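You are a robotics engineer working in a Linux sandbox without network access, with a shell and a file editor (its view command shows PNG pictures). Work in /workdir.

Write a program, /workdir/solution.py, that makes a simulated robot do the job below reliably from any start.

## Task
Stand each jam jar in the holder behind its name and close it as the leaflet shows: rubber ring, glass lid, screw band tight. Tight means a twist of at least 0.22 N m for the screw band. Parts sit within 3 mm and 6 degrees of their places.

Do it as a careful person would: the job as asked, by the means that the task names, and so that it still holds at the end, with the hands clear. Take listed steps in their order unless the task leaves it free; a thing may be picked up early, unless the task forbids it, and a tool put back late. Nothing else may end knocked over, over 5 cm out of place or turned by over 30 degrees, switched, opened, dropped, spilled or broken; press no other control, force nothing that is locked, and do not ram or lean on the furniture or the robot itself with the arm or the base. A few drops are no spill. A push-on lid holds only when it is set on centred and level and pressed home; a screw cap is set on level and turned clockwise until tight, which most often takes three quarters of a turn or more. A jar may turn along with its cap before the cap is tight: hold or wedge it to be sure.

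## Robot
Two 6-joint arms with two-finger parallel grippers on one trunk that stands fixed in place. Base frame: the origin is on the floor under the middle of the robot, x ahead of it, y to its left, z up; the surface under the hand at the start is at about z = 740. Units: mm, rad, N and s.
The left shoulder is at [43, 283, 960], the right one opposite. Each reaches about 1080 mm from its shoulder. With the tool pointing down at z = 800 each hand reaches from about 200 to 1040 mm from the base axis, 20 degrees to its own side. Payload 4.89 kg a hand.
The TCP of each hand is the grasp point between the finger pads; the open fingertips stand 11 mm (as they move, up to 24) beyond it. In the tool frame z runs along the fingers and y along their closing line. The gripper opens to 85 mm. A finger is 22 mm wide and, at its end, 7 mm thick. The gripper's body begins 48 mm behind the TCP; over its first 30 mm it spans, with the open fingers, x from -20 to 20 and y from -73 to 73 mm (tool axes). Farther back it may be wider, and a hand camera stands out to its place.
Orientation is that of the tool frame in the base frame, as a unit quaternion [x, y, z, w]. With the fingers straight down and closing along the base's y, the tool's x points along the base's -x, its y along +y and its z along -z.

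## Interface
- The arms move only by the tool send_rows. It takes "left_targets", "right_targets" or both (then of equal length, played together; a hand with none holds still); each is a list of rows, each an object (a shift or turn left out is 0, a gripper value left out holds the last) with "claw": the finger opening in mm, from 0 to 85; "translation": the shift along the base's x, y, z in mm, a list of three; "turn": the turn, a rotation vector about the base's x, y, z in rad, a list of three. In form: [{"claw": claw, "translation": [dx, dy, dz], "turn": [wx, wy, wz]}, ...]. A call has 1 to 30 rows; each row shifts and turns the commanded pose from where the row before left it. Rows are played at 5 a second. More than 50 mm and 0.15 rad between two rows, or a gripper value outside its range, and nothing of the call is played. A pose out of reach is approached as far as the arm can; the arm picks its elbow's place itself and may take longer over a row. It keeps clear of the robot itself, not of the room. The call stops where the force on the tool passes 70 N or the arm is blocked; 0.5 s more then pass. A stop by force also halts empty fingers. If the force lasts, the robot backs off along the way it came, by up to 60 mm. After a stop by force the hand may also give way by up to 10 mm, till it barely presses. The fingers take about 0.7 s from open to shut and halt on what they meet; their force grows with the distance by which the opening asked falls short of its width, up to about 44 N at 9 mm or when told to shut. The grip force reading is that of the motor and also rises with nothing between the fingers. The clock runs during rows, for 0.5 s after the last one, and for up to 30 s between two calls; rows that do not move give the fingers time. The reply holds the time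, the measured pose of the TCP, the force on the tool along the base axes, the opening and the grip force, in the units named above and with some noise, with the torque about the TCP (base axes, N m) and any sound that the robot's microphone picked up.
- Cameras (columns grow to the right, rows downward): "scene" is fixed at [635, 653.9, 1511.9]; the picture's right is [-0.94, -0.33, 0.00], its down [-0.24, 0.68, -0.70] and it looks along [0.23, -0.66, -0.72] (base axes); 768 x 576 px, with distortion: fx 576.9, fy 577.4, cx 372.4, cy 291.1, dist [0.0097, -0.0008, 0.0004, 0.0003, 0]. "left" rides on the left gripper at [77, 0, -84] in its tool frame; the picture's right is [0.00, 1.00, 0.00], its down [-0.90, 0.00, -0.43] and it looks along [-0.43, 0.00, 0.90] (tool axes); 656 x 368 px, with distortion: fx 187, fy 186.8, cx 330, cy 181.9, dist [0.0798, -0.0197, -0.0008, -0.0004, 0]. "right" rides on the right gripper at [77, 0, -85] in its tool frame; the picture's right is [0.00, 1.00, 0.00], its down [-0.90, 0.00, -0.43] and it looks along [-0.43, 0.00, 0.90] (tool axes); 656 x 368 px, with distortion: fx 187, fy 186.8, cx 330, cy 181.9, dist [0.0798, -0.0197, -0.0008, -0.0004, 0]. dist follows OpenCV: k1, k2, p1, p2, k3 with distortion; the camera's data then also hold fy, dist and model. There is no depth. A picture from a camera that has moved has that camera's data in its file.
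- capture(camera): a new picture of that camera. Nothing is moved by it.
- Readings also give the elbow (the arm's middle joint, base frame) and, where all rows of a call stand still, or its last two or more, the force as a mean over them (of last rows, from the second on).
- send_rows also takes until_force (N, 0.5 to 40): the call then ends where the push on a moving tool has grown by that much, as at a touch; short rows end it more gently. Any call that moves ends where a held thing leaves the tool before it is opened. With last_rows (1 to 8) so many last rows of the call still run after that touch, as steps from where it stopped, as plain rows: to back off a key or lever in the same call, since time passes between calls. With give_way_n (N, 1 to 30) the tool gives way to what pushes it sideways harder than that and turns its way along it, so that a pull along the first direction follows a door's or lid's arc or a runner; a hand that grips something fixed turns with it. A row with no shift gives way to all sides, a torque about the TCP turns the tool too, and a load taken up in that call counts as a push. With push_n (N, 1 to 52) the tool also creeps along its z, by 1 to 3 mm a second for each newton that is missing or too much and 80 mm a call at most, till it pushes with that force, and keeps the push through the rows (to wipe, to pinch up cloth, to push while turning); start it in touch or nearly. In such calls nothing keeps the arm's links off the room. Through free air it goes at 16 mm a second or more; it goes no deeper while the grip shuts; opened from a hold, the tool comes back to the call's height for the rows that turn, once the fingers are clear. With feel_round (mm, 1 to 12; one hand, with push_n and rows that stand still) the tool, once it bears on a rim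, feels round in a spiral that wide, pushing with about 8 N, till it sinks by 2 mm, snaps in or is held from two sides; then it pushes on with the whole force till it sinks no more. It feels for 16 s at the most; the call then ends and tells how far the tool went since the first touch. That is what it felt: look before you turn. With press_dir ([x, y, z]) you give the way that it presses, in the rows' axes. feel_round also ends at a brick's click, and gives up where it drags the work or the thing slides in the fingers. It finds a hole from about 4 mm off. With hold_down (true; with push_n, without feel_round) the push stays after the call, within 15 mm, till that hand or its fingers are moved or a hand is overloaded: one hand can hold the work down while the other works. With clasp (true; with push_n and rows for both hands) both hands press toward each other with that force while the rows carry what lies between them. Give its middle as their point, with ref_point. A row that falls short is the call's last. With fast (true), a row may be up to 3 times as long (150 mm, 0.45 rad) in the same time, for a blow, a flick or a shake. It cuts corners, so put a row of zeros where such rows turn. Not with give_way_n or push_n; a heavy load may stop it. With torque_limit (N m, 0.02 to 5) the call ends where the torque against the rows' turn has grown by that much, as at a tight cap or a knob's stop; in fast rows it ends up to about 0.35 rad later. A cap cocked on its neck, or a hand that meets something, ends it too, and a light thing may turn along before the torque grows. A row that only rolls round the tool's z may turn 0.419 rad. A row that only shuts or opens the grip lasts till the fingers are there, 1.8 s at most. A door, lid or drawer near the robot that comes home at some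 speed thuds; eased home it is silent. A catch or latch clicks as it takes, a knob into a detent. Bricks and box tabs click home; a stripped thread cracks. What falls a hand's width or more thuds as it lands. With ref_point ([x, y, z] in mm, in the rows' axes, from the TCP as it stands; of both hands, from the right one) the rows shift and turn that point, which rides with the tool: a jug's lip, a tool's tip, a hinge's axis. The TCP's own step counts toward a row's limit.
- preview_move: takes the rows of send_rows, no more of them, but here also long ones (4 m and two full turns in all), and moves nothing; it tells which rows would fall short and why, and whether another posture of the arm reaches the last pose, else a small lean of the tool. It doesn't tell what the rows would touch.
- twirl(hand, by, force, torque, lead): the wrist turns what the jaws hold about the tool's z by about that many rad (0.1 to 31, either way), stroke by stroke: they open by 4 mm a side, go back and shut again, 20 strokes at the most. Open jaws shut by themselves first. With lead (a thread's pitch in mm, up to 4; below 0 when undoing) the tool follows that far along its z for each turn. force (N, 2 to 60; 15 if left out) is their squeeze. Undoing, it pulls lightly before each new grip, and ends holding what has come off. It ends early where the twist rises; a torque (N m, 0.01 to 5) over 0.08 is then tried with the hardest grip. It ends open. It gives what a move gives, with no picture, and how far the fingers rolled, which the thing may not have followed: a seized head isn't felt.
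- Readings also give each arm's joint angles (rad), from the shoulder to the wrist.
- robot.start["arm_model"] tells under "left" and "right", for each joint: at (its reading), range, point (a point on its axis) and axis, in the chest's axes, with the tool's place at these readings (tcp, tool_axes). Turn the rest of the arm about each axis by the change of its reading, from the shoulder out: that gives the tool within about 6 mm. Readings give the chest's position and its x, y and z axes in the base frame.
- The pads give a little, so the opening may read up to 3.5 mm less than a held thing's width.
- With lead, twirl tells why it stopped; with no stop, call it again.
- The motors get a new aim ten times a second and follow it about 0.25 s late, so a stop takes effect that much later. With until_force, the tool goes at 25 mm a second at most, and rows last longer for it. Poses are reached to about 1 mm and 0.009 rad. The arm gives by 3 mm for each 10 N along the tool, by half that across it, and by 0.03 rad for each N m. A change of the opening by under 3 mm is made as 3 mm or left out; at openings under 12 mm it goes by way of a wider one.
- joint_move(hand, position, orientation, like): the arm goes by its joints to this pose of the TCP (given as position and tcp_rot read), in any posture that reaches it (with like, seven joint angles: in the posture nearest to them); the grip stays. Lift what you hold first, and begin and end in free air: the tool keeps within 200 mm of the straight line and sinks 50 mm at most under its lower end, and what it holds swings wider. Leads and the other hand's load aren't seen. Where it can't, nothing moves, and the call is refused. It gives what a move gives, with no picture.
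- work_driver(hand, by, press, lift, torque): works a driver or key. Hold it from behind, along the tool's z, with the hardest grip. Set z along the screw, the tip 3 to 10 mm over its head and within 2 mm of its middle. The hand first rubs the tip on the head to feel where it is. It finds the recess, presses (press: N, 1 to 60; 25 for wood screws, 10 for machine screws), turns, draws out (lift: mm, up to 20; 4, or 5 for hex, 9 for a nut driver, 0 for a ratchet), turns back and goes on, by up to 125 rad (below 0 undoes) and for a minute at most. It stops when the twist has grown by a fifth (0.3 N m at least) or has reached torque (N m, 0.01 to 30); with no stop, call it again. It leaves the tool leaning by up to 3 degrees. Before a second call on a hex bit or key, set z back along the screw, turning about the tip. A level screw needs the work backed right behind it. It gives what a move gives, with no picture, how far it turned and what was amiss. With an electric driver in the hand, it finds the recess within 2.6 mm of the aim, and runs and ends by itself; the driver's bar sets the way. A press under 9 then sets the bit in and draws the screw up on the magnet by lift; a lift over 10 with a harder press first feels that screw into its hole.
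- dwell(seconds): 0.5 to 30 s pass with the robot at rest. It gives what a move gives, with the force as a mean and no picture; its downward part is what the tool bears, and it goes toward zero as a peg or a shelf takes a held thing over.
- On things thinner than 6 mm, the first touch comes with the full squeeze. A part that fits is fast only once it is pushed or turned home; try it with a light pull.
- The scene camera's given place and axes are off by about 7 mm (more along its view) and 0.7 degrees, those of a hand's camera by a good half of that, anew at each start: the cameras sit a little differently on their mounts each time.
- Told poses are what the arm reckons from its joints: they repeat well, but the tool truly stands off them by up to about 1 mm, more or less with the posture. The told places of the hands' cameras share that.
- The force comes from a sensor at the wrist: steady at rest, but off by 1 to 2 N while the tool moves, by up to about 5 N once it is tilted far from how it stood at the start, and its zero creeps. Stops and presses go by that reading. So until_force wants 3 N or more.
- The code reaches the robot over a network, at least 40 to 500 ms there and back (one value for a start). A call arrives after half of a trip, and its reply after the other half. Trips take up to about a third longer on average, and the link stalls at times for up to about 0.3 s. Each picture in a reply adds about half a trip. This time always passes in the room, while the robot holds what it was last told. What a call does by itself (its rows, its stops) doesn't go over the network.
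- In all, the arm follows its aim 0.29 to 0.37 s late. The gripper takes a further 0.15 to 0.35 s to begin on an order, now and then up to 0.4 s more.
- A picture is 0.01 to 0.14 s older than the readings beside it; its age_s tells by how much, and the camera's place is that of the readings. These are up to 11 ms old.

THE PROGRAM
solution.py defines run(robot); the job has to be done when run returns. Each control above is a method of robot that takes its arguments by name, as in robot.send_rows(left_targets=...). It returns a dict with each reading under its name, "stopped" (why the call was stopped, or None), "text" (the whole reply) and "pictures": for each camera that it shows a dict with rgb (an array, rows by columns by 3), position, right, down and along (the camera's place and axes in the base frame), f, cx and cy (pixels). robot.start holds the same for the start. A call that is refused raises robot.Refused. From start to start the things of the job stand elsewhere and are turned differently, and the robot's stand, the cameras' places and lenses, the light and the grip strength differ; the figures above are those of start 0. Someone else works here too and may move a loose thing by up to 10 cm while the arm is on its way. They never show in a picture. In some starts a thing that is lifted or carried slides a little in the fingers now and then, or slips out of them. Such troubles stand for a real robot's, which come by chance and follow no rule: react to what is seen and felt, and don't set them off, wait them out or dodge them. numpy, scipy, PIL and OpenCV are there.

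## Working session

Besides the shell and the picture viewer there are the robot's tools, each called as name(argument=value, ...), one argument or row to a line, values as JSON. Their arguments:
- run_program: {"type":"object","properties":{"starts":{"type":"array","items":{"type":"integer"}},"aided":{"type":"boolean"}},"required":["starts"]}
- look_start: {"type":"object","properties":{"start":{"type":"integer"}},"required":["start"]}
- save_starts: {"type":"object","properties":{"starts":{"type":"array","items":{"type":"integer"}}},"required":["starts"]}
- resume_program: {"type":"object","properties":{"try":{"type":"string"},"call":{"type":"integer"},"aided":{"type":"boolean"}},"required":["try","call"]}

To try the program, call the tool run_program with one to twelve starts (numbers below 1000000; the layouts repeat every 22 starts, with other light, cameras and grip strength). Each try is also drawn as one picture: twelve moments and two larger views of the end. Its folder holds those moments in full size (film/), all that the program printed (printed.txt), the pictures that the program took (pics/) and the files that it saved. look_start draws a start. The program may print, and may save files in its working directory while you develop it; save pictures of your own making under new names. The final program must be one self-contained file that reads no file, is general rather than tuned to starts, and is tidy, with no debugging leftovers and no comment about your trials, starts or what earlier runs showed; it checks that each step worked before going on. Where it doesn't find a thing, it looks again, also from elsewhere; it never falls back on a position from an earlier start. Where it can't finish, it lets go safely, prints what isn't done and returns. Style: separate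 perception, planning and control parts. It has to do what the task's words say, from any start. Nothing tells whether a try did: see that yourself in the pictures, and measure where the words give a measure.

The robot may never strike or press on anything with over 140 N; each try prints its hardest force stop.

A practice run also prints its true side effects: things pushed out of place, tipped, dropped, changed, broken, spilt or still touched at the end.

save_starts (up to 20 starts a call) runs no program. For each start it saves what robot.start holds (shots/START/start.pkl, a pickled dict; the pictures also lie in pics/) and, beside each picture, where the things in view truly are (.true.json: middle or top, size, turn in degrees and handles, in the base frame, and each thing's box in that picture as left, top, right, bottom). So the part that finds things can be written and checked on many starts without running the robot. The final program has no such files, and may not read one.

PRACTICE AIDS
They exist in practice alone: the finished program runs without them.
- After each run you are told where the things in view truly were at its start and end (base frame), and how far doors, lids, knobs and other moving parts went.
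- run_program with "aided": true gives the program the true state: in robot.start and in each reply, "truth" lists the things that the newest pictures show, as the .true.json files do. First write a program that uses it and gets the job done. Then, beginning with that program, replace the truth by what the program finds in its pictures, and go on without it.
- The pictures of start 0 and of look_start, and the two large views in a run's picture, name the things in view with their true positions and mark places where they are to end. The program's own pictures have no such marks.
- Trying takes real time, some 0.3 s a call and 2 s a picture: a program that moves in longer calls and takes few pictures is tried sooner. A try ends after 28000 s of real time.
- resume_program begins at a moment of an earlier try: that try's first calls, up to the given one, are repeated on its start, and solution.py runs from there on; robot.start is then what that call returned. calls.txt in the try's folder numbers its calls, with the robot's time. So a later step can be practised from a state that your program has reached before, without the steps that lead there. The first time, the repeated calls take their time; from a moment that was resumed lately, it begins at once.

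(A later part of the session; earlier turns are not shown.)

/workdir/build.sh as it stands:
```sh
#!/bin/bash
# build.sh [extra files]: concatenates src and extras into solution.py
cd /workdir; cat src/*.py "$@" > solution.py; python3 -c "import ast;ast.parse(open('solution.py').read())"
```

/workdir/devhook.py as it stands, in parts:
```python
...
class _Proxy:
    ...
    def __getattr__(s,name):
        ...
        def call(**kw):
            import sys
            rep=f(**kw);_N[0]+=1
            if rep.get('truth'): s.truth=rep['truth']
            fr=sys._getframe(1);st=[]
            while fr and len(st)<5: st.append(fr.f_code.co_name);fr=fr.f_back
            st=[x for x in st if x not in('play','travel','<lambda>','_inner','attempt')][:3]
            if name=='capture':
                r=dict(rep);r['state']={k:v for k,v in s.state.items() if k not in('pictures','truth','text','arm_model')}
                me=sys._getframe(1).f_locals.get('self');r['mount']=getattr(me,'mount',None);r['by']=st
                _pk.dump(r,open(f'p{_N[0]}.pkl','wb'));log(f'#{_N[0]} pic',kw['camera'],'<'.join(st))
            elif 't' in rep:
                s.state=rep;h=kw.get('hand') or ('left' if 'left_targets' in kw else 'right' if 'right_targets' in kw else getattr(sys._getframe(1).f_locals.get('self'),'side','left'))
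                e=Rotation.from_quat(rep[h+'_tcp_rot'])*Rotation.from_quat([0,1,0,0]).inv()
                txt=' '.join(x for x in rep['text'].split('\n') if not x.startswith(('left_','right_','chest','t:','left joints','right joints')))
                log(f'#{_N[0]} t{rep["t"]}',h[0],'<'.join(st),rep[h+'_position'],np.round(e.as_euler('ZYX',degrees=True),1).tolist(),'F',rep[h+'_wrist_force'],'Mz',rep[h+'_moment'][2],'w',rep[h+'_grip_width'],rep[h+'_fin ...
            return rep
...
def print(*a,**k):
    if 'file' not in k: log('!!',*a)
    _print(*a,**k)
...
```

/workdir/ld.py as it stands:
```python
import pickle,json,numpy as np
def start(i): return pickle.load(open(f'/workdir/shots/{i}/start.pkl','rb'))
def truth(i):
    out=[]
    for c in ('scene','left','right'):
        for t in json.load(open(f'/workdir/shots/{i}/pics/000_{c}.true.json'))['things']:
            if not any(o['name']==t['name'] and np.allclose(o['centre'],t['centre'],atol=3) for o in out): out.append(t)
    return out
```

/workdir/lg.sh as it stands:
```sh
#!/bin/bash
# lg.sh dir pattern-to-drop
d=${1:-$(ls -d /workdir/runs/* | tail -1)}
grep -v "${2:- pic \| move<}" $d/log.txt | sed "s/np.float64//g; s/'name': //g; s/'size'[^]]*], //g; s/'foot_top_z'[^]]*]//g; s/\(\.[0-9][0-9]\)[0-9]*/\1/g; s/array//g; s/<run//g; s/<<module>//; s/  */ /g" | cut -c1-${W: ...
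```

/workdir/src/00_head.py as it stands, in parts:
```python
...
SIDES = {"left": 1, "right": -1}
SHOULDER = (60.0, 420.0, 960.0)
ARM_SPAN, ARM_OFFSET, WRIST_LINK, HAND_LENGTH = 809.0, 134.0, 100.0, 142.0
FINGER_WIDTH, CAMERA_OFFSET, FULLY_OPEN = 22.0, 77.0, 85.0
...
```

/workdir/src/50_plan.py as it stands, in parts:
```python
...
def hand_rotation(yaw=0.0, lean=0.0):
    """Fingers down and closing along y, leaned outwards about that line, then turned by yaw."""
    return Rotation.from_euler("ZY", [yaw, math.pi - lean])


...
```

```bash
cd /workdir; W=420 ./lg.sh runs/020_start1 'xxx' | head -40
```

```text
#1 t2.0 r move<go<park [560.4, -400.1, 949.9] [0.0, 0.0, 0.0] F [0.0, -0.3, 0.0] Mz -0.01 w 85.1 0.0 
#2 t6.5 l move<go<locate [798.9, 40.3, 935.7] [0.0, 0.1, 0.0] F [0.0, 0.1, 0.1] Mz 0.0 w 85.1 0.0 
#3 pic left look<locate<draw
 = find_holder H(906.2,9.7,0.3) true [906.0, 11.0] 1.0
#4 t10.3 l move<go<survey_mats [879.9, 180.2, 950.2] [0.0, 0.0, -0.1] F [-0.3, -0.9, 0.0] Mz 0.0 w 85.1 0.1 
#5 pic left look<survey_mats<draw
 = find_mat [900.84 273.91 0.08]
#6 t14.2 l move<go<park [558.9, 400.1, 950.3] [0.0, 0.0, -0.1] F [0.2, -0.2, 0.2] Mz 0.02 w 85.1 0.0 
#7 t17.2 r move<go<survey_mats [879.8, -160.0, 950.1] [0.0, 0.1, 0.0] F [0.0, -0.2, -0.3] Mz -0.01 w 85.1 0.1 
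#8 pic right look<survey_mats<draw
 = find_mat [ 870.92 -282.26 0.27]
#9 t19.8 r move<go<locate [878.3, -50.2, 937.1] [0.0, -0.2, 0.0] F [-0.6, -0.6, -0.2] Mz -0.01 w 85.1 0.1 right hand out of reach, approached as far as the arm can: row 4 (row 4: joint 3 at its end (1 is at the shoulder); short by 9.0 mm and 0.0 rad)
!! Setback: the right hand did not arrive (out of reach).
#10 t23.3 r move<go<park [560.3, -400.2, 950.8] [0.0, -0.2, 0.0] F [0.1, 0.3, 0.3] Mz -0.01 w 85.1 0.2 
#11 t26.9 l move<go<locate [877.1, 47.3, 934.9] [0.0, -0.1, 0.0] F [-0.4, -0.2, 0.3] Mz 0.01 w 85.1 0.1 left hand out of reach, approached as far as the arm can: row 12 (row 12: joint 3 at its end (1 is at the shoulder); short by 9.0 mm and 0.0 rad)
!! Setback: the left hand did not arrive (out of reach).
#12 t27.9 l move<go<locate [877.9, 46.6, 934.5] [0.0, -0.2, 0.0] F [-0.3, -0.1, -0.2] Mz 0.02 w 85.1 0.1 left hand out of reach, approached as far as the arm can: row 1 (row 1: joint 3 at its end (1 is at the shoulder); short by 9.0 mm and 0.0 rad)
!! Setback: the left hand did not arrive (out of reach).
#13 t29.0 l move<go<locate [878.2, 45.6, 934.7] [0.0, -0.5, -0.1] F [0.0, 0.1, -0.1] Mz 0.01 w 85.1 0.1 left hand out of reach, approached as far as the arm can: row 1 (row 1: joint 3 at its end (1 is at the shoulder); short by 8.0 mm and 0.0 rad)
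!! Setback: the left hand did not arrive (out of reach).
#14 t30.1 l move<go<locate [878.8, 44.6, 934.5] [0.0, -0.6, -0.2] F [-0.2, 0.4, -0.1] Mz 0.0 w 85.1 0.0 left hand out of reach, approached as far as the arm can: row 1 (row 1: joint 3 at its end (1 is at the shoulder); short by 7.0 mm and 0.01 rad)
!! Setback: the left hand did not arrive (out of reach).
#15 t32.2 l move<go<survey_mats [880.1, 180.1, 949.8] [0.0, 0.0, 0.2] F [0.0, -0.4, 0.0] Mz 0.01 w 85.1 0.0 
#16 pic left look<survey_mats<give_back
 = find_mat [899.78 275.89 0.08]
#17 t36.0 l move<go<park [559.5, 399.9, 949.4] [-0.0, -0.1, 0.2] F [0.4, -0.4, 0.3] Mz -0.01 w 85.1 0.0 
#18 t39.1 r move<go<survey_mats [879.9, -160.7, 950.6] [0.0, -0.1, 0.0] F [-0.1, -0.9, -0.5] Mz 0.02 w 85.1 0.1 
#19 pic right look<survey_mats<give_back
 = find_mat [ 870.8 -282.07 0.27]
#20 t41.6 r move<go<locate [879.1, -52.1, 938.2] [0.0, -0.3, 0.0] F [0.0, -0.6, 0.2] Mz 0.01 w 85.1 0.1 right hand out of reach, approached as far as the arm can: row 4 (row 4: joint 3 at its end (1 is at the shoulder); short by 11.0 mm and 0.0 rad)
!! Setback: the right hand did not arrive (out of reach).
#21 t45.1 r move<go<park [559.4, -400.0, 950.0] [0.0, 0.3, 0.0] F [-0.4, -0.3, 0.1] Mz 0.0 w 85.1 0.0 
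#22 t48.2 l move<go<survey_mats [879.7, 179.5, 949.5] [0.1, 0.0, 0.0] F [-0.4, 0.0, 0.1] Mz 0.0 w 85.1 0.0 
#23 pic left look<survey_mats<give_back
 = find_mat [900. 275.82 0.08]
#24 t52.0 l move<go<park [560.0, 400.0, 949.3] [0.1, -0.1, -0.1] F [0.4, -0.3, 0.2] Mz 0.0 w 85.1 0.1 
#25 t55.3 r move<go<survey_mats [880.2, -160.6, 949.8] [0.0, 0.1, 0.1] F [-0.2, -0.7, -0.3] Mz -0.01 w 85.1 0.2 
#26 pic right look<survey_mats<give_back
 = find_mat [ 870.83 -282.06 0.27]
#27 t57.8 r move<go<locate [878.8, -50.7, 937.5] [-0.0, -0.2, 0.1] F [0.0, -0.2, 0.3] Mz -0.01 w 85.1 0.0 right hand out of reach, approached as far as the arm can: row 4 (row 4: joint 3 at its end (1 is at the shoulder); short by 9.0 mm and 0.0 rad)
```

```bash
cd /workdir && cat > t9.py <<'E'
from dv import *
import ld
s=ld.start(1);am=s['arm_model']['left']
for k,v in am.items():
    if isinstance(v,list) and isinstance(v[0],dict):
        for j in v: print(j)
    else: print(k,v)
def span(side,position,rotation):
    sign = SIDES[side]
    z = rotation.apply([0, 0, 1])
    wrist = np.asarray(position) - HAND_LENGTH * z - [SHOULDER[0], sign * SHOULDER[1], SHOULDER[2]]
    swing = math.atan2(wrist[1], wrist[0]) + sign * math.asin(ARM_OFFSET / math.hypot(*wrist[:2]))
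    across = np.array([-math.sin(swing), math.cos(swing), 0])
    link = np.cross(z, across)
    span = wrist - WRIST_LINK * link / np.linalg.norm(link)
    return np.linalg.norm(span - across * (span @ across)),span
print(span('right',[878.3,-50.2,937.1],hand_rotation()),span('left',[877.1,47.3,934.9],hand_rotation()))
E
python3 t9.py; grep -h "out of reach" runs/*/log.txt runs/*/printed.txt | cut -c1-260 | grep -v "^!!\|^Setback" | sort -u | head -30
```

```text
at [-0.84788, -0.25901, 0.0, 2.1307, 1.87169, 1.57045, -0.84771]
range [[-2.96706, 2.96706], [-1.65806, 1.95477], [0.0, 0.0], [0.03491, 2.86234], [-1.15192, 4.76475], [-2.96706, 2.96706], [-3.05433, 3.05433]]
point [[60.0, 420.0, 0.0], [163.5, 328.7, 0.0], [163.5, 328.7, 0.0], [-6.8, 333.7, 410.8], [240.9, 614.5, 294.6], [336.2, 530.4, 294.6], [402.3, 605.4, 194.6]]
axis [[0.0, 0.0, -1.0], [-0.7498, 0.6616, 0.0], [0.0, 0.0, 0.0], [-0.7498, 0.6616, 0.0], [0.7498, -0.6616, 0.0], [0.6616, 0.7499, 0.0001], [-0.0003, 0.0002, 1.0]]
slides [False, False, False, False, False, False, False]
tcp [402.4, 605.4, 52.6]
tool_axes [[-1.0, -0.0002, -0.0003], [-0.0002, 1.0, -0.0002], [0.0003, -0.0002, -1.0]]
(np.float64(796.8756025833792), array([722.05, 342.68, 119.1 ])) (np.float64(796.6560188507412), array([ 720.94, -345.24,  116.9 ]))
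    raise Setback(f"the {self.side} hand did not arrive ({stopped or 'out of reach'})")
#11 t26.9 l move<go<locate [877.1, 47.3, 934.9] [0.0, -0.1, 0.0] F [-0.4, -0.2, 0.3] Mz 0.01 w 85.1 0.1 left hand out of reach, approached as far as the arm can: row 12 (row 12: joint 3 at its end (1 is at the shoulder); short by 9.0 mm and 0.0 rad)
#12 t27.9 l move<go<locate [877.9, 46.6, 934.5] [0.0, -0.2, 0.0] F [-0.3, -0.1, -0.2] Mz 0.02 w 85.1 0.1 left hand out of reach, approached as far as the arm can: row 1 (row 1: joint 3 at its end (1 is at the shoulder); short by 9.0 mm and 0.0 rad)
#13 t29.0 l move<go<locate [878.2, 45.6, 934.7] [0.0, -0.5, -0.1] F [0.0, 0.1, -0.1] Mz 0.01 w 85.1 0.1 left hand out of reach, approached as far as the arm can: row 1 (row 1: joint 3 at its end (1 is at the shoulder); short by 8.0 mm and 0.0 rad)
#14 t30.1 l move<go<locate [878.8, 44.6, 934.5] [0.0, -0.6, -0.2] F [-0.2, 0.4, -0.1] Mz 0.0 w 85.1 0.0 left hand out of reach, approached as far as the arm can: row 1 (row 1: joint 3 at its end (1 is at the shoulder); short by 7.0 mm and 0.017 rad)
#20 t41.6 r move<go<locate [879.1, -52.1, 938.2] [0.0, -0.3, 0.0] F [0.0, -0.6, 0.2] Mz 0.01 w 85.1 0.1 right hand out of reach, approached as far as the arm can: row 4 (row 4: joint 3 at its end (1 is at the shoulder); short by 11.0 mm and 0.0 rad)
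#22 t42.1 l move<cal<run [659.6, 39.2, 849.9] [153.8, -0.0, 0.4] F [-0.5, 0.2, -0.1] Mz 0.0 w 85.1 0.1 left hand out of reach, approached as far as the arm can: row 4 (row 4: joint 6 at its end (1 is at the shoulder); short by 3.0 mm and 0.07 rad)
#27 t57.8 r move<go<locate [878.8, -50.7, 937.5] [-0.0, -0.2, 0.1] F [0.0, -0.2, 0.3] Mz -0.01 w 85.1 0.0 right hand out of reach, approached as far as the arm can: row 4 (row 4: joint 3 at its end (1 is at the shoulder); short by 9.0 mm and 0.0 rad)
#34 t74.0 r move<go<locate [878.5, -52.3, 936.9] [0.0, -0.1, 0.0] F [-0.6, -0.4, 0.5] Mz 0.0 w 85.1 0.0 right hand out of reach, approached as far as the arm can: row 4 (row 4: joint 3 at its end (1 is at the shoulder); short by 10.0 mm and 0.0 rad)
#41 t90.2 r move<go<locate [878.9, -51.9, 937.4] [0.0, -0.1, 0.0] F [0.2, 0.5, 0.0] Mz 0.0 w 85.1 0.1 right hand out of reach, approached as far as the arm can: row 4 (row 4: joint 3 at its end (1 is at the shoulder); short by 11.0 mm and 0.0 rad)
#48 t107.1 r move<go<locate [879.6, -51.7, 937.2] [0.0, -0.3, -0.1] F [0.2, 0.1, -0.1] Mz 0.0 w 85.1 0.0 right hand out of reach, approached as far as the arm can: row 4 (row 4: joint 3 at its end (1 is at the shoulder); short by 9.0 mm and 0.0 rad)
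#9 t19.8 r move<go<locate [878.3, -50.2, 937.1] [0.0, -0.2, 0.0] F [-0.6, -0.6, -0.2] Mz -0.01 w 85.1 0.1 right hand out of reach, approached as far as the arm can: row 4 (row 4: joint 3 at its end (1 is at the shoulder); short by 9.0 mm and 0.0 rad)
<run_path>.Setback: the left hand did not arrive (out of reach)
```

```bash
cd /workdir && sed -i 's/809.0, 134.0, 100.0, 142.0/809.0, 134.0, 100.0, 242.0/' src/00_head.py && ./build.sh devhook.py
```

```text
(no output)
```

run_program(
  starts=[1],
  aided=true,
)

```text
start 1: the program ran to its end; ended at 1027 s after 564 calls; force stops 1, the hardest at 70 N; side effects: jam ring0 on the floor; picture: runs/021_start1/film.png
truly, at the start (base frame, mm): marble jar holder middle [906.0, 11.0, 755.0], turned -89.0 degrees; strawberry jam jar middle [935.0, 239.0, 783.0], turned -86.0 degrees; apricot jam jar middle [942.0, 159.0, 783.0], turned -86.0 degrees; plum jam jar middle [923.0, 398.0, 783.0], turned -86.0 degrees; gooseberry jam jar middle [929.0, 318.0, 783.0], turned -86.0 degrees; rubber ring middle [841.0, 392.0, 762.0], turned -86.0 degrees; rubber ring middle [848.0, 312.0, 762.0], turned -86.0 degrees; rubber ring middle [854.0, 232.0, 762.0], turned -86.0 degrees; rubber ring middle [860.0, 153.0, 762.0], turned -86.0 degrees; glass lid middle [795.0, -175.0, 753.0], turned -74.0 degrees; glass lid middle [816.0, -252.0, 753.0], turned -74.0 degrees; glass lid middle [838.0, -329.0, 753.0], turned -74.0 degrees; glass lid middle [860.0, -406.0, 753.0], turned -74.0 degrees; screw band middle [874.0, -153.0, 762.0], turned -164.0 degrees; screw band middle [895.0, -230.0, 762.0], turned -164.0 degrees; screw band middle [917.0, -307.0, 762.0], turned -164.0 degrees
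truly, at the end (base frame, mm): marble jar holder middle [902.0, 10.0, 755.0], turned -90.0 degrees; strawberry jam jar middle [952.0, 51.0, 783.0], turned -90.0 degrees; apricot jam jar middle [952.0, -31.0, 783.0], turned -91.0 degrees; plum jam jar middle [872.0, 51.0, 783.0], turned -88.0 degrees; gooseberry jam jar middle [871.0, -31.0, 783.0], turned -90.0 degrees; rubber ring middle [872.0, 51.0, 814.0], turned -75.0 degrees; rubber ring middle [970.0, -3.0, 789.0], turned 121.0 degrees; rubber ring middle [952.0, -31.0, 814.0], turned -86.0 degrees; glass lid middle [795.0, -175.0, 753.0], turned -74.0 degrees; glass lid middle [816.0, -252.0, 753.0], turned -74.0 degrees; glass lid middle [838.0, -329.0, 753.0], turned -74.0 degrees; glass lid middle [860.0, -406.0, 753.0], turned -74.0 degrees; screw band middle [874.0, -153.0, 762.0], turned -164.0 degrees; screw band middle [895.0, -230.0, 762.0], turned -164.0 degrees; screw band middle [917.0, -307.0, 762.0], turned -164.0 degrees; screw band middle [939.0, -384.0, 762.0], turned -164.0 degrees
Setback: a rubber ring slipped out of the fingers.
Setback: the place for a part was not seen.
Setback: a ring did not stay on its jar.
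Setback: the fingers did not meet the jar's rim.
Setback: a rubber ring slipped out of the fingers.
Setback: the left hand did not arrive (out of reach).
Setback: a move was refused (86.1 is not a number from 0 to 85).
Setback: the left hand did not arrive (out of reach).
Setback: a move was refused (85.1 is not a number from 0 to 85).
Setback: a rubber ring slipped out of the fingers.
Setback: a rubber ring slipped out of the fingers.
Setback: the fingers met something beside a rubber ring.
Setback: the fingers did not meet the jar's rim.
Setback: the left hand did not arrive (out of reach).
Setback: a move was refused (86.8 is not a number from 0 to 85).
Setback: the left hand did not arrive (out of reach).
Setback: a move was refused (86.5 is not a number from 0 to 85).
Setback: the fingers met something beside a rubber ring.
Setback: a ring did not stay on its jar.
Setback: the fingers met something beside a rubber ring.
Setback: a ring did not stay on its jar.
Setback: the left hand did not arrive (out of reach).
Setback: a move was refused (86.1 is not a number from 0 to 85).
Setback: the left hand did not arrive (out of reach).
Setback: the left hand did not arrive (out of reach).
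Setback: a move was refused (86.1 is not a number from 0 to 85).
Setback: the left hand did not arrive (out of reach).
Not done: apricot: no rubber ring; apricot: no glass lid; apricot: no screw band; strawberry: no rubber ring; strawberry: no glass lid; strawberry: no screw band; gooseberry: no rubber ring; gooseberry: no glass lid; gooseberry: no screw band; plum: no rubber ring; plum: no glass lid; plum: no screw band
```

```bash
cd /workdir && W=215 ./lg.sh runs/021_start1 'move<' | head -150
```

```text
#3 pic left look<locate<draw
 = find_holder H(906.2,9.7,0.2) true [906.0, 11.0] 1.0
#5 pic left look<survey_mats<draw
 = find_mat [899.85 275.79 0.08]
#8 pic right look<survey_mats<draw
 = find_mat [ 867.45 -283.98 0.27]
#10 pic right look<locate<draw
 = find_holder H(902.8,5.2,0.5) true [906.0, 11.0] 1.0
#13 t28.1 r feel<draw [871.0, 4.7, 777.9] [0.3, -3.0, -0.0] F [-0.3, -0.1, -0.4] Mz 0.01 w 58.3 0.1 
#14 t29.9 r grip<draw [870.5, 8.9, 779.1] [0.7, -3.2, 0.6] F [-0.2, 9.3, 1.9] Mz 0.09 w 32.5 29.5 
 = plan_draw (([902.84, 5.23, 0.01]), ([685. , 0. , 0.01]))
#15 t31.4 r feel<draw [870.3, 8.6, 779.1] [0.8, -3.2, 0.6] F [0.0, 8.5, 1.5] Mz 0.09 w 32.5 29.8 
#16 t41.3 r feel<draw [656.5, -4.3, 775.7] [0.3, -3.4, -0.1] F [9.4, 0.0, -0.1] Mz -0.08 w 32.5 30.2 
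#17 t43.4 r grip<draw [656.5, -4.4, 775.7] [0.3, -3.4, -0.1] F [-0.4, 0.0, 0.1] Mz -0.02 w 58.0 0.1 
#20 pic right look<locate<draw
 = find_holder H(696.4,-9.8,0.1) true [699.0, -4.0] 0.0
#22 pic right look<locate<calibrate
 = find_holder H(696.2,-9.8,0.1) true [699.0, -4.0] 0.0
#24 pic right look<calibrate<<genexpr>
#26 pic right look<calibrate<<genexpr>
#28 pic right look<calibrate<<genexpr>
#30 pic right look<calibrate<<genexpr>
#32 pic right look<calibrate<<genexpr>
#34 pic right look<calibrate<<genexpr>
 = calibrate [-0.06 0.19 -0.07] [ 2.96 -28.61 -113.48] H(699.3,-4.3,0.2) true [699.0, -4.0] 0.0 sh 0.95
 = read_names ['apricot', 'strawberry', 'gooseberry', 'plum']
#37 pic left look<locate<calibrate
 = find_holder H(699.9,-4.4,-0.2) true [699.0, -4.0] 0.0
#39 pic left look<calibrate<<genexpr>
#41 pic left look<calibrate<<genexpr>
#43 pic left look<calibrate<<genexpr>
#45 pic left look<calibrate<<genexpr>
#47 pic left look<calibrate<<genexpr>
#49 pic left look<calibrate<<genexpr>
 = calibrate [-0.32 -0.04 -0.24] [ 1.06 -32.97 -114.56] H(699.4,-4.9,-0.0) true [699.0, -4.0] 0.0 sh 0.94
 = read_names ['apricot', 'strawberry', 'gooseberry', 'plum']
#51 pic left look<search<fetch
 = find_parts jar [935. 238. 752.]0.85 [941. 158. 752.]0.71 [921. 393. 752.]0.51
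#53 pic left look<fetch<add
 = measure_closely jar [935.65 238.15 752. ] sh 0.88 yaw 3 | true-est [-0.65 0.85 0. ] tilt 0 yaw -86.0 straw
#58 t119.9 l feel<fetch<add [935.7, 237.8, 800.5] [3.2, -0.2, 0.1] F [0.1, -0.4, 0.6] Mz 0.0 w 62.3 0.1 
#59 t122.6 l grip<fetch<add [935.7, 237.9, 800.7] [3.2, -0.1, 0.1] F [0.6, 0.2, 2.6] Mz 0.01 w 48.5 29.1 
#62 pic left look<stand_jar<add
 = measure_hold jar off [ 0.01 -0.07 -48.34] d [ 0.05 -0.07 0.36] lean 0.0 dl 0.0 | true-est [-0.72 0.27 0.04] tilt 0 yaw -86.0 straw
 = read_jar ('strawberry', True)
#64 pic left look<look_into<stand_jar
 = measure_hold jar off [ 0.21 -0.03 -48.47] d [ 0.2 0.03 -0.13] lean 0.0 dl 0.0 | true-est [-0.11 0.13 0.27] tilt 0 yaw -89.0 straw
 = refine_holder H(699.3,-4.6,-0.0) true [699.0, -4.0] 0.0 sh 0.95
#74 t145.8 l press<sink<lower [749.3, 36.5, 810.6] [-0.2, -0.0, -0.2] F [-0.2, -0.1, -0.6] Mz 0.03 w 48.5 29.1 
#75 t147.9 l press<sink<lower [749.5, 36.7, 805.2] [-0.2, -0.0, -0.2] F [0.3, 0.0, -0.6] Mz 0.04 w 48.5 29.2 
#76 t149.9 l press<sink<lower [749.3, 36.5, 800.8] [-0.3, -0.2, 0.0] F [2.3, 1.1, 3.1] Mz -0.02 w 48.5 29.6 
#77 t152.1 l press<sink<lower [749.2, 36.4, 800.8] [-0.3, -0.2, 0.0] F [2.1, 0.8, 3.3] Mz -0.02 w 48.5 29.4 
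#78 t154.6 l grip<release<stand_jar [749.2, 36.4, 800.8] [-0.3, -0.2, 0.0] F [0.1, 0.3, 0.7] Mz 0.04 w 59.7 0.0 
#81 pic left look<look_into<stand_jar
 = find_mouth jar [749.29 36.81 752. ] sh 0.45 yaw 0 | true-est [-0.29 0.19 0. ] tilt 0 yaw -90.0 straw
#83 pic left look<locate<look_into
 = find_holder H(699.3,-5.2,-0.0) true [699.0, -4.0] 0.0
 = refine_holder H(699.3,-5.2,-0.0) true [699.0, -4.0] 0.0 sh 0.99
#85 pic left look<look_into<stand_jar
 = find_mouth jar [749.22 36.78 752. ] sh 0.49 yaw 0 | true-est [-0.22 0.22 0. ] tilt 0 yaw -90.0 straw
#87 pic left look<locate<look_into
 = find_holder H(699.4,-5.1,0.0) true [699.0, -4.0] 0.0
 = refine_holder H(699.4,-5.1,0.0) true [699.0, -4.0] 0.0 sh 0.97
#89 pic left look<look_into<stand_jar
 = find_mouth jar [749.28 36.8 752. ] sh 0.51 yaw 0 | true-est [-0.28 0.2 0. ] tilt 0 yaw -90.0 straw
#91 pic left look<search<fetch
 = find_parts jar [941. 158. 752.]0.71 [925. 399. 740.]0.61
#93 pic left look<fetch<add
 = measure_closely jar [941.72 158.2 752. ] sh 0.81 yaw 5 | true-est [0.28 0.8 0. ] tilt 0 yaw -86.0 apric
#96 t182.9 l feel<fetch<add [940.4, 158.4, 801.1] [4.9, -4.9, -0.2] F [0.0, 0.3, 0.5] Mz 0.02 w 62.3 0.0 
#97 t185.4 l grip<fetch<add [940.4, 158.4, 801.3] [4.9, -4.9, -0.2] F [-0.7, 0.3, 0.8] Mz 0.01 w 48.1 28.8 
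#100 pic left look<stand_jar<add
 = measure_hold jar off [ 1.44 -0.17 -49.04] d [ 0.15 -0.17 0.26] lean 5.0 dl 0.0 | true-est [-0.75 1.04 0.14] tilt 0 yaw -86.0 apric
 = read_jar ('apricot', True)
#102 pic left look<look_into<stand_jar
 = measure_hold jar off [ 1.12 -0.2 -48.85] d [-0.32 -0.03 0.19] lean 5.0 dl 0.0 | true-est [0.28 0.89 0.35] tilt 0 yaw -90.0 apric
 = refine_holder H(699.4,-4.5,0.1) true [699.0, -4.0] 0.0 sh 0.77
#105 t199.7 l press<sink<lower [748.5, -45.2, 810.2] [0.1, -5.0, -0.0] F [-0.1, 0.4, -1.1] Mz 0.02 w 48.1 29.6 
#106 t201.7 l press<sink<lower [748.9, -45.3, 801.1] [0.1, -4.9, -0.2] F [-1.8, 1.4, 4.9] Mz -0.02 w 48.1 29.6 
#107 t203.8 l press<sink<lower [748.9, -45.4, 801.1] [0.1, -4.9, -0.2] F [-0.9, 1.3, 4.9] Mz 0.01 w 48.1 28.9 
#108 t206.1 l grip<release<stand_jar [748.9, -45.5, 801.2] [0.1, -4.9, -0.1] F [0.3, 0.3, 0.6] Mz 0.02 w 59.3 0.1 
#111 pic left look<look_into<stand_jar
 = find_mouth jar [750.19 -45.25 752. ] sh 0.53 yaw 0 | true-est [-0.19 0.25 0. ] tilt 0 yaw -90.0 apric
#113 pic left look<search<fetch
 = find_parts jar [925. 399. 740.]0.61
#115 pic left look<fetch<add
 = measure_closely jar [923.43 397.35 752. ] sh 0.86 yaw 1 | true-est [-0.43 0.65 0. ] tilt 0 yaw -86.0 plum 
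#119 t224.7 l feel<fetch<add [923.6, 397.3, 800.3] [1.1, 0.1, 0.0] F [0.4, -0.1, 0.6] Mz 0.03 w 62.3 0.1 
#120 t226.4 l grip<fetch<add [923.7, 397.3, 800.5] [1.1, 0.1, 0.0] F [0.6, 0.4, 0.9] Mz 0.04 w 49.2 23.9 
#123 pic left look<stand_jar<add
 = measure_hold jar off [ -0.36 -0.12 -48.19] d [-0.09 -0.12 0.31] lean 0.0 dl 0.0 | true-est [-0.64 0.22 -0.21] tilt 0 yaw -86.0 plum 
 = read_jar ('plum', True)
#125 pic left look<look_into<stand_jar
 = measure_hold jar off [ -0.42 -0.15 -48.12] d [-0.06 -0.03 0.06] lean 0.0 dl 0.0 | true-est [-0.08 0.94 -0.08] tilt 0 yaw -87.0 plum 
 = refine_holder H(699.5,-4.9,-0.0) true [699.0, -4.0] 0.0 sh 0.96
#133 t248.1 l press<sink<lower [670.0, 36.0, 813.2] [0.0, 0.0, 0.0] F [-0.4, -1.7, -0.8] Mz -0.01 w 49.2 24.3 
#134 t250.2 l press<sink<lower [669.8, 36.2, 807.9] [0.0, 0.0, 0.0] F [-0.3, -0.5, -0.3] Mz 0.02 w 49.2 29.3 
#135 t252.3 l press<sink<lower [669.8, 36.0, 801.8] [0.0, 0.0, 0.0] F [-0.1, -0.4, -0.7] Mz 0.04 w 49.2 29.9 
#136 t254.3 l press<sink<lower [670.0, 36.0, 800.5] [0.0, 0.0, 0.0] F [-0.9, -0.3, 4.0] Mz -0.01 w 49.2 29.2 
#137 t256.4 l press<sink<lower [670.0, 36.0, 800.5] [0.0, 0.1, 0.0] F [0.7, 0.0, 3.7] Mz 0.03 w 48.8 29.3 
#138 t258.9 l grip<release<stand_jar [670.0, 36.0, 800.5] [0.0, 0.1, 0.0] F [0.1, -0.4, 0.9] Mz 0.05 w 59.3 0.1 
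#141 pic left look<look_into<stand_jar
 = find_mouth jar [669.83 36.44 752. ] sh 0.62 yaw 0 | true-est [-0.83 0.56 0. ] tilt 0 yaw -87.0 plum 
#143 pic left look<search<fetch
 = find_parts jar 
#145 pic left look<search<fetch
 = find_parts jar 
#147 pic left look<search<fetch
 = find_parts jar [670. 37. 752.]0.86 [750. -46. 752.]0.83 [749. 36. 752.]0.83
#149 pic left look<search<fetch
 = find_parts jar [930. 316. 740.]0.55
#151 pic left look<fetch<add
 = measure_closely jar [929.93 317.81 752. ] sh 0.84 yaw 3 | true-est [-0.93 0.19 0. ] tilt 0 yaw -86.0 goose
#154 t286.3 l feel<fetch<add [929.9, 317.6, 800.6] [3.2, -0.1, -0.1] F [0.1, -0.6, 1.0] Mz 0.03 w 61.9 0.0 
#155 t288.8 l grip<fetch<add [929.9, 317.6, 800.8] [3.2, -0.1, -0.1] F [0.4, -0.4, 0.9] Mz 0.02 w 48.5 29.3 
#158 pic left look<stand_jar<add
 = measure_hold jar off [ -0.59 -0.13 -48.46] d [-0.63 -0.13 0.34] lean 0.0 dl 0.0 | true-est [-0.32 0.37 0.46] tilt 0 yaw -86.0 goose
 = read_jar ('gooseberry', True)
#160 pic left look<look_into<stand_jar
 = measure_hold jar off [ -0.46 -0.19 -48.55] d [ 0.13 -0.06 -0.08] lean 0.0 dl 0.0 | true-est [-0.54 0.29 -0.25] tilt 0 yaw -89.0 goose
 = refine_holder H(699.5,-4.8,-0.1) true [699.0, -4.0] 0.0 sh 0.96
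#164 t305.3 l press<sink<lower [670.2, -45.9, 815.8] [0.0, -0.1, -0.2] F [0.1, -0.7, -0.7] Mz 0.03 w 48.5 28.8 
#165 t307.4 l press<sink<lower [670.5, -46.2, 809.7] [0.0, -0.1, -0.2] F [-0.4, -0.2, -0.4] Mz 0.02 w 48.5 29.5 
#166 t309.5 l press<sink<lower [670.3, -46.1, 803.6] [0.0, -0.1, -0.2] F [0.0, -0.4, -0.3] Mz 0.02 w 48.5 29.9 
#167 t311.5 l press<sink<lower [670.2, -46.1, 800.6] [0.0, -0.1, -0.1] F [-1.5, 0.0, 4.3] Mz 0.06 w 48.5 29.2 
#168 t313.6 l press<sink<lower [670.2, -46.1, 800.6] [0.0, -0.1, -0.2] F [0.7, -0.9, 3.3] Mz 0.01 w 48.5 29.1 
#169 t316.1 l grip<release<stand_jar [670.2, -46.1, 800.6] [0.0, -0.1, -0.2] F [-0.3, -0.3, 1.2] Mz 0.01 w 59.7 0.1 
#172 pic left look<look_into<stand_jar
 = find_mouth jar [669.71 -45.46 752. ] sh 0.48 yaw 0 | true-est [ 0.29 -0.54 0. ] tilt 0 yaw -89.0 goose
#174 pic left look<locate<look_into
 = find_holder H(699.7,-4.7,0.0) true [699.0, -4.0] 0.0
 = refine_holder H(699.8,-4.7,0.1) true [699.0, -4.0] 0.0 sh 0.97
#176 pic left look<look_into<stand_jar
 = find_mouth jar [669.52 -45.67 752. ] sh 0.51 yaw 0 | true-est [ 0.48 -0.33 0. ] tilt 0 yaw -89.0 goose
#178 pic left look<search<fetch
 = find_parts rubber ring [842. 392. 760.]1.00 [860. 152. 760.]1.00 [854. 232. 760.]1.00 [848. 312. 760.]1.00 [743. -7. 752.]0.55
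#181 pic left look<fetch<add
 = measure_closely rubber ring [841.54 391.41 760. ] sh 0.95 yaw 0 | true-est [-0.54 0.59 0. ] tilt 0 yaw -86.0 rubbe
#185 t342.0 l feel<fetch<add [841.8, 391.5, 777.2] [-0.1, -0.0, -0.1] F [-0.2, -0.4, 1.1] Mz 0.02 w 56.4 0.0 
#186 t343.7 l grip<pinch_lightly<fetch [841.7, 391.5, 777.1] [-0.1, -0.0, -0.1] F [-0.1, -0.5, 1.2] Mz 0.02 w 42.0 1.5 
#190 pic left look<look_into<lay_ring
 = measure_hold None
!! Setback: a rubber ring slipped out of the fingers.
#191 pic left look<still_holds<put_back
 = measure_hold None
#194 t361.4 l grip<release<put_back [841.8, 391.6, 792.3] [0.5, -0.1, -0.0] F [-0.2, -0.6, 1.2] Mz 0.04 w 53.2 0.1 
#197 pic left look<search<fetch
 = find_parts rubber ring [860. 152. 760.]1.00 [842. 391. 760.]1.00 [854. 231. 760.]1.00 [848. 311. 760.]1.00
#200 pic left look<fetch<add
 = measure_closely rubber ring [859.56 151.96 760. ] sh 0.94 yaw 0 | true-est [0.44 1.04 0. ] tilt 0 yaw -86.0 rubbe
```

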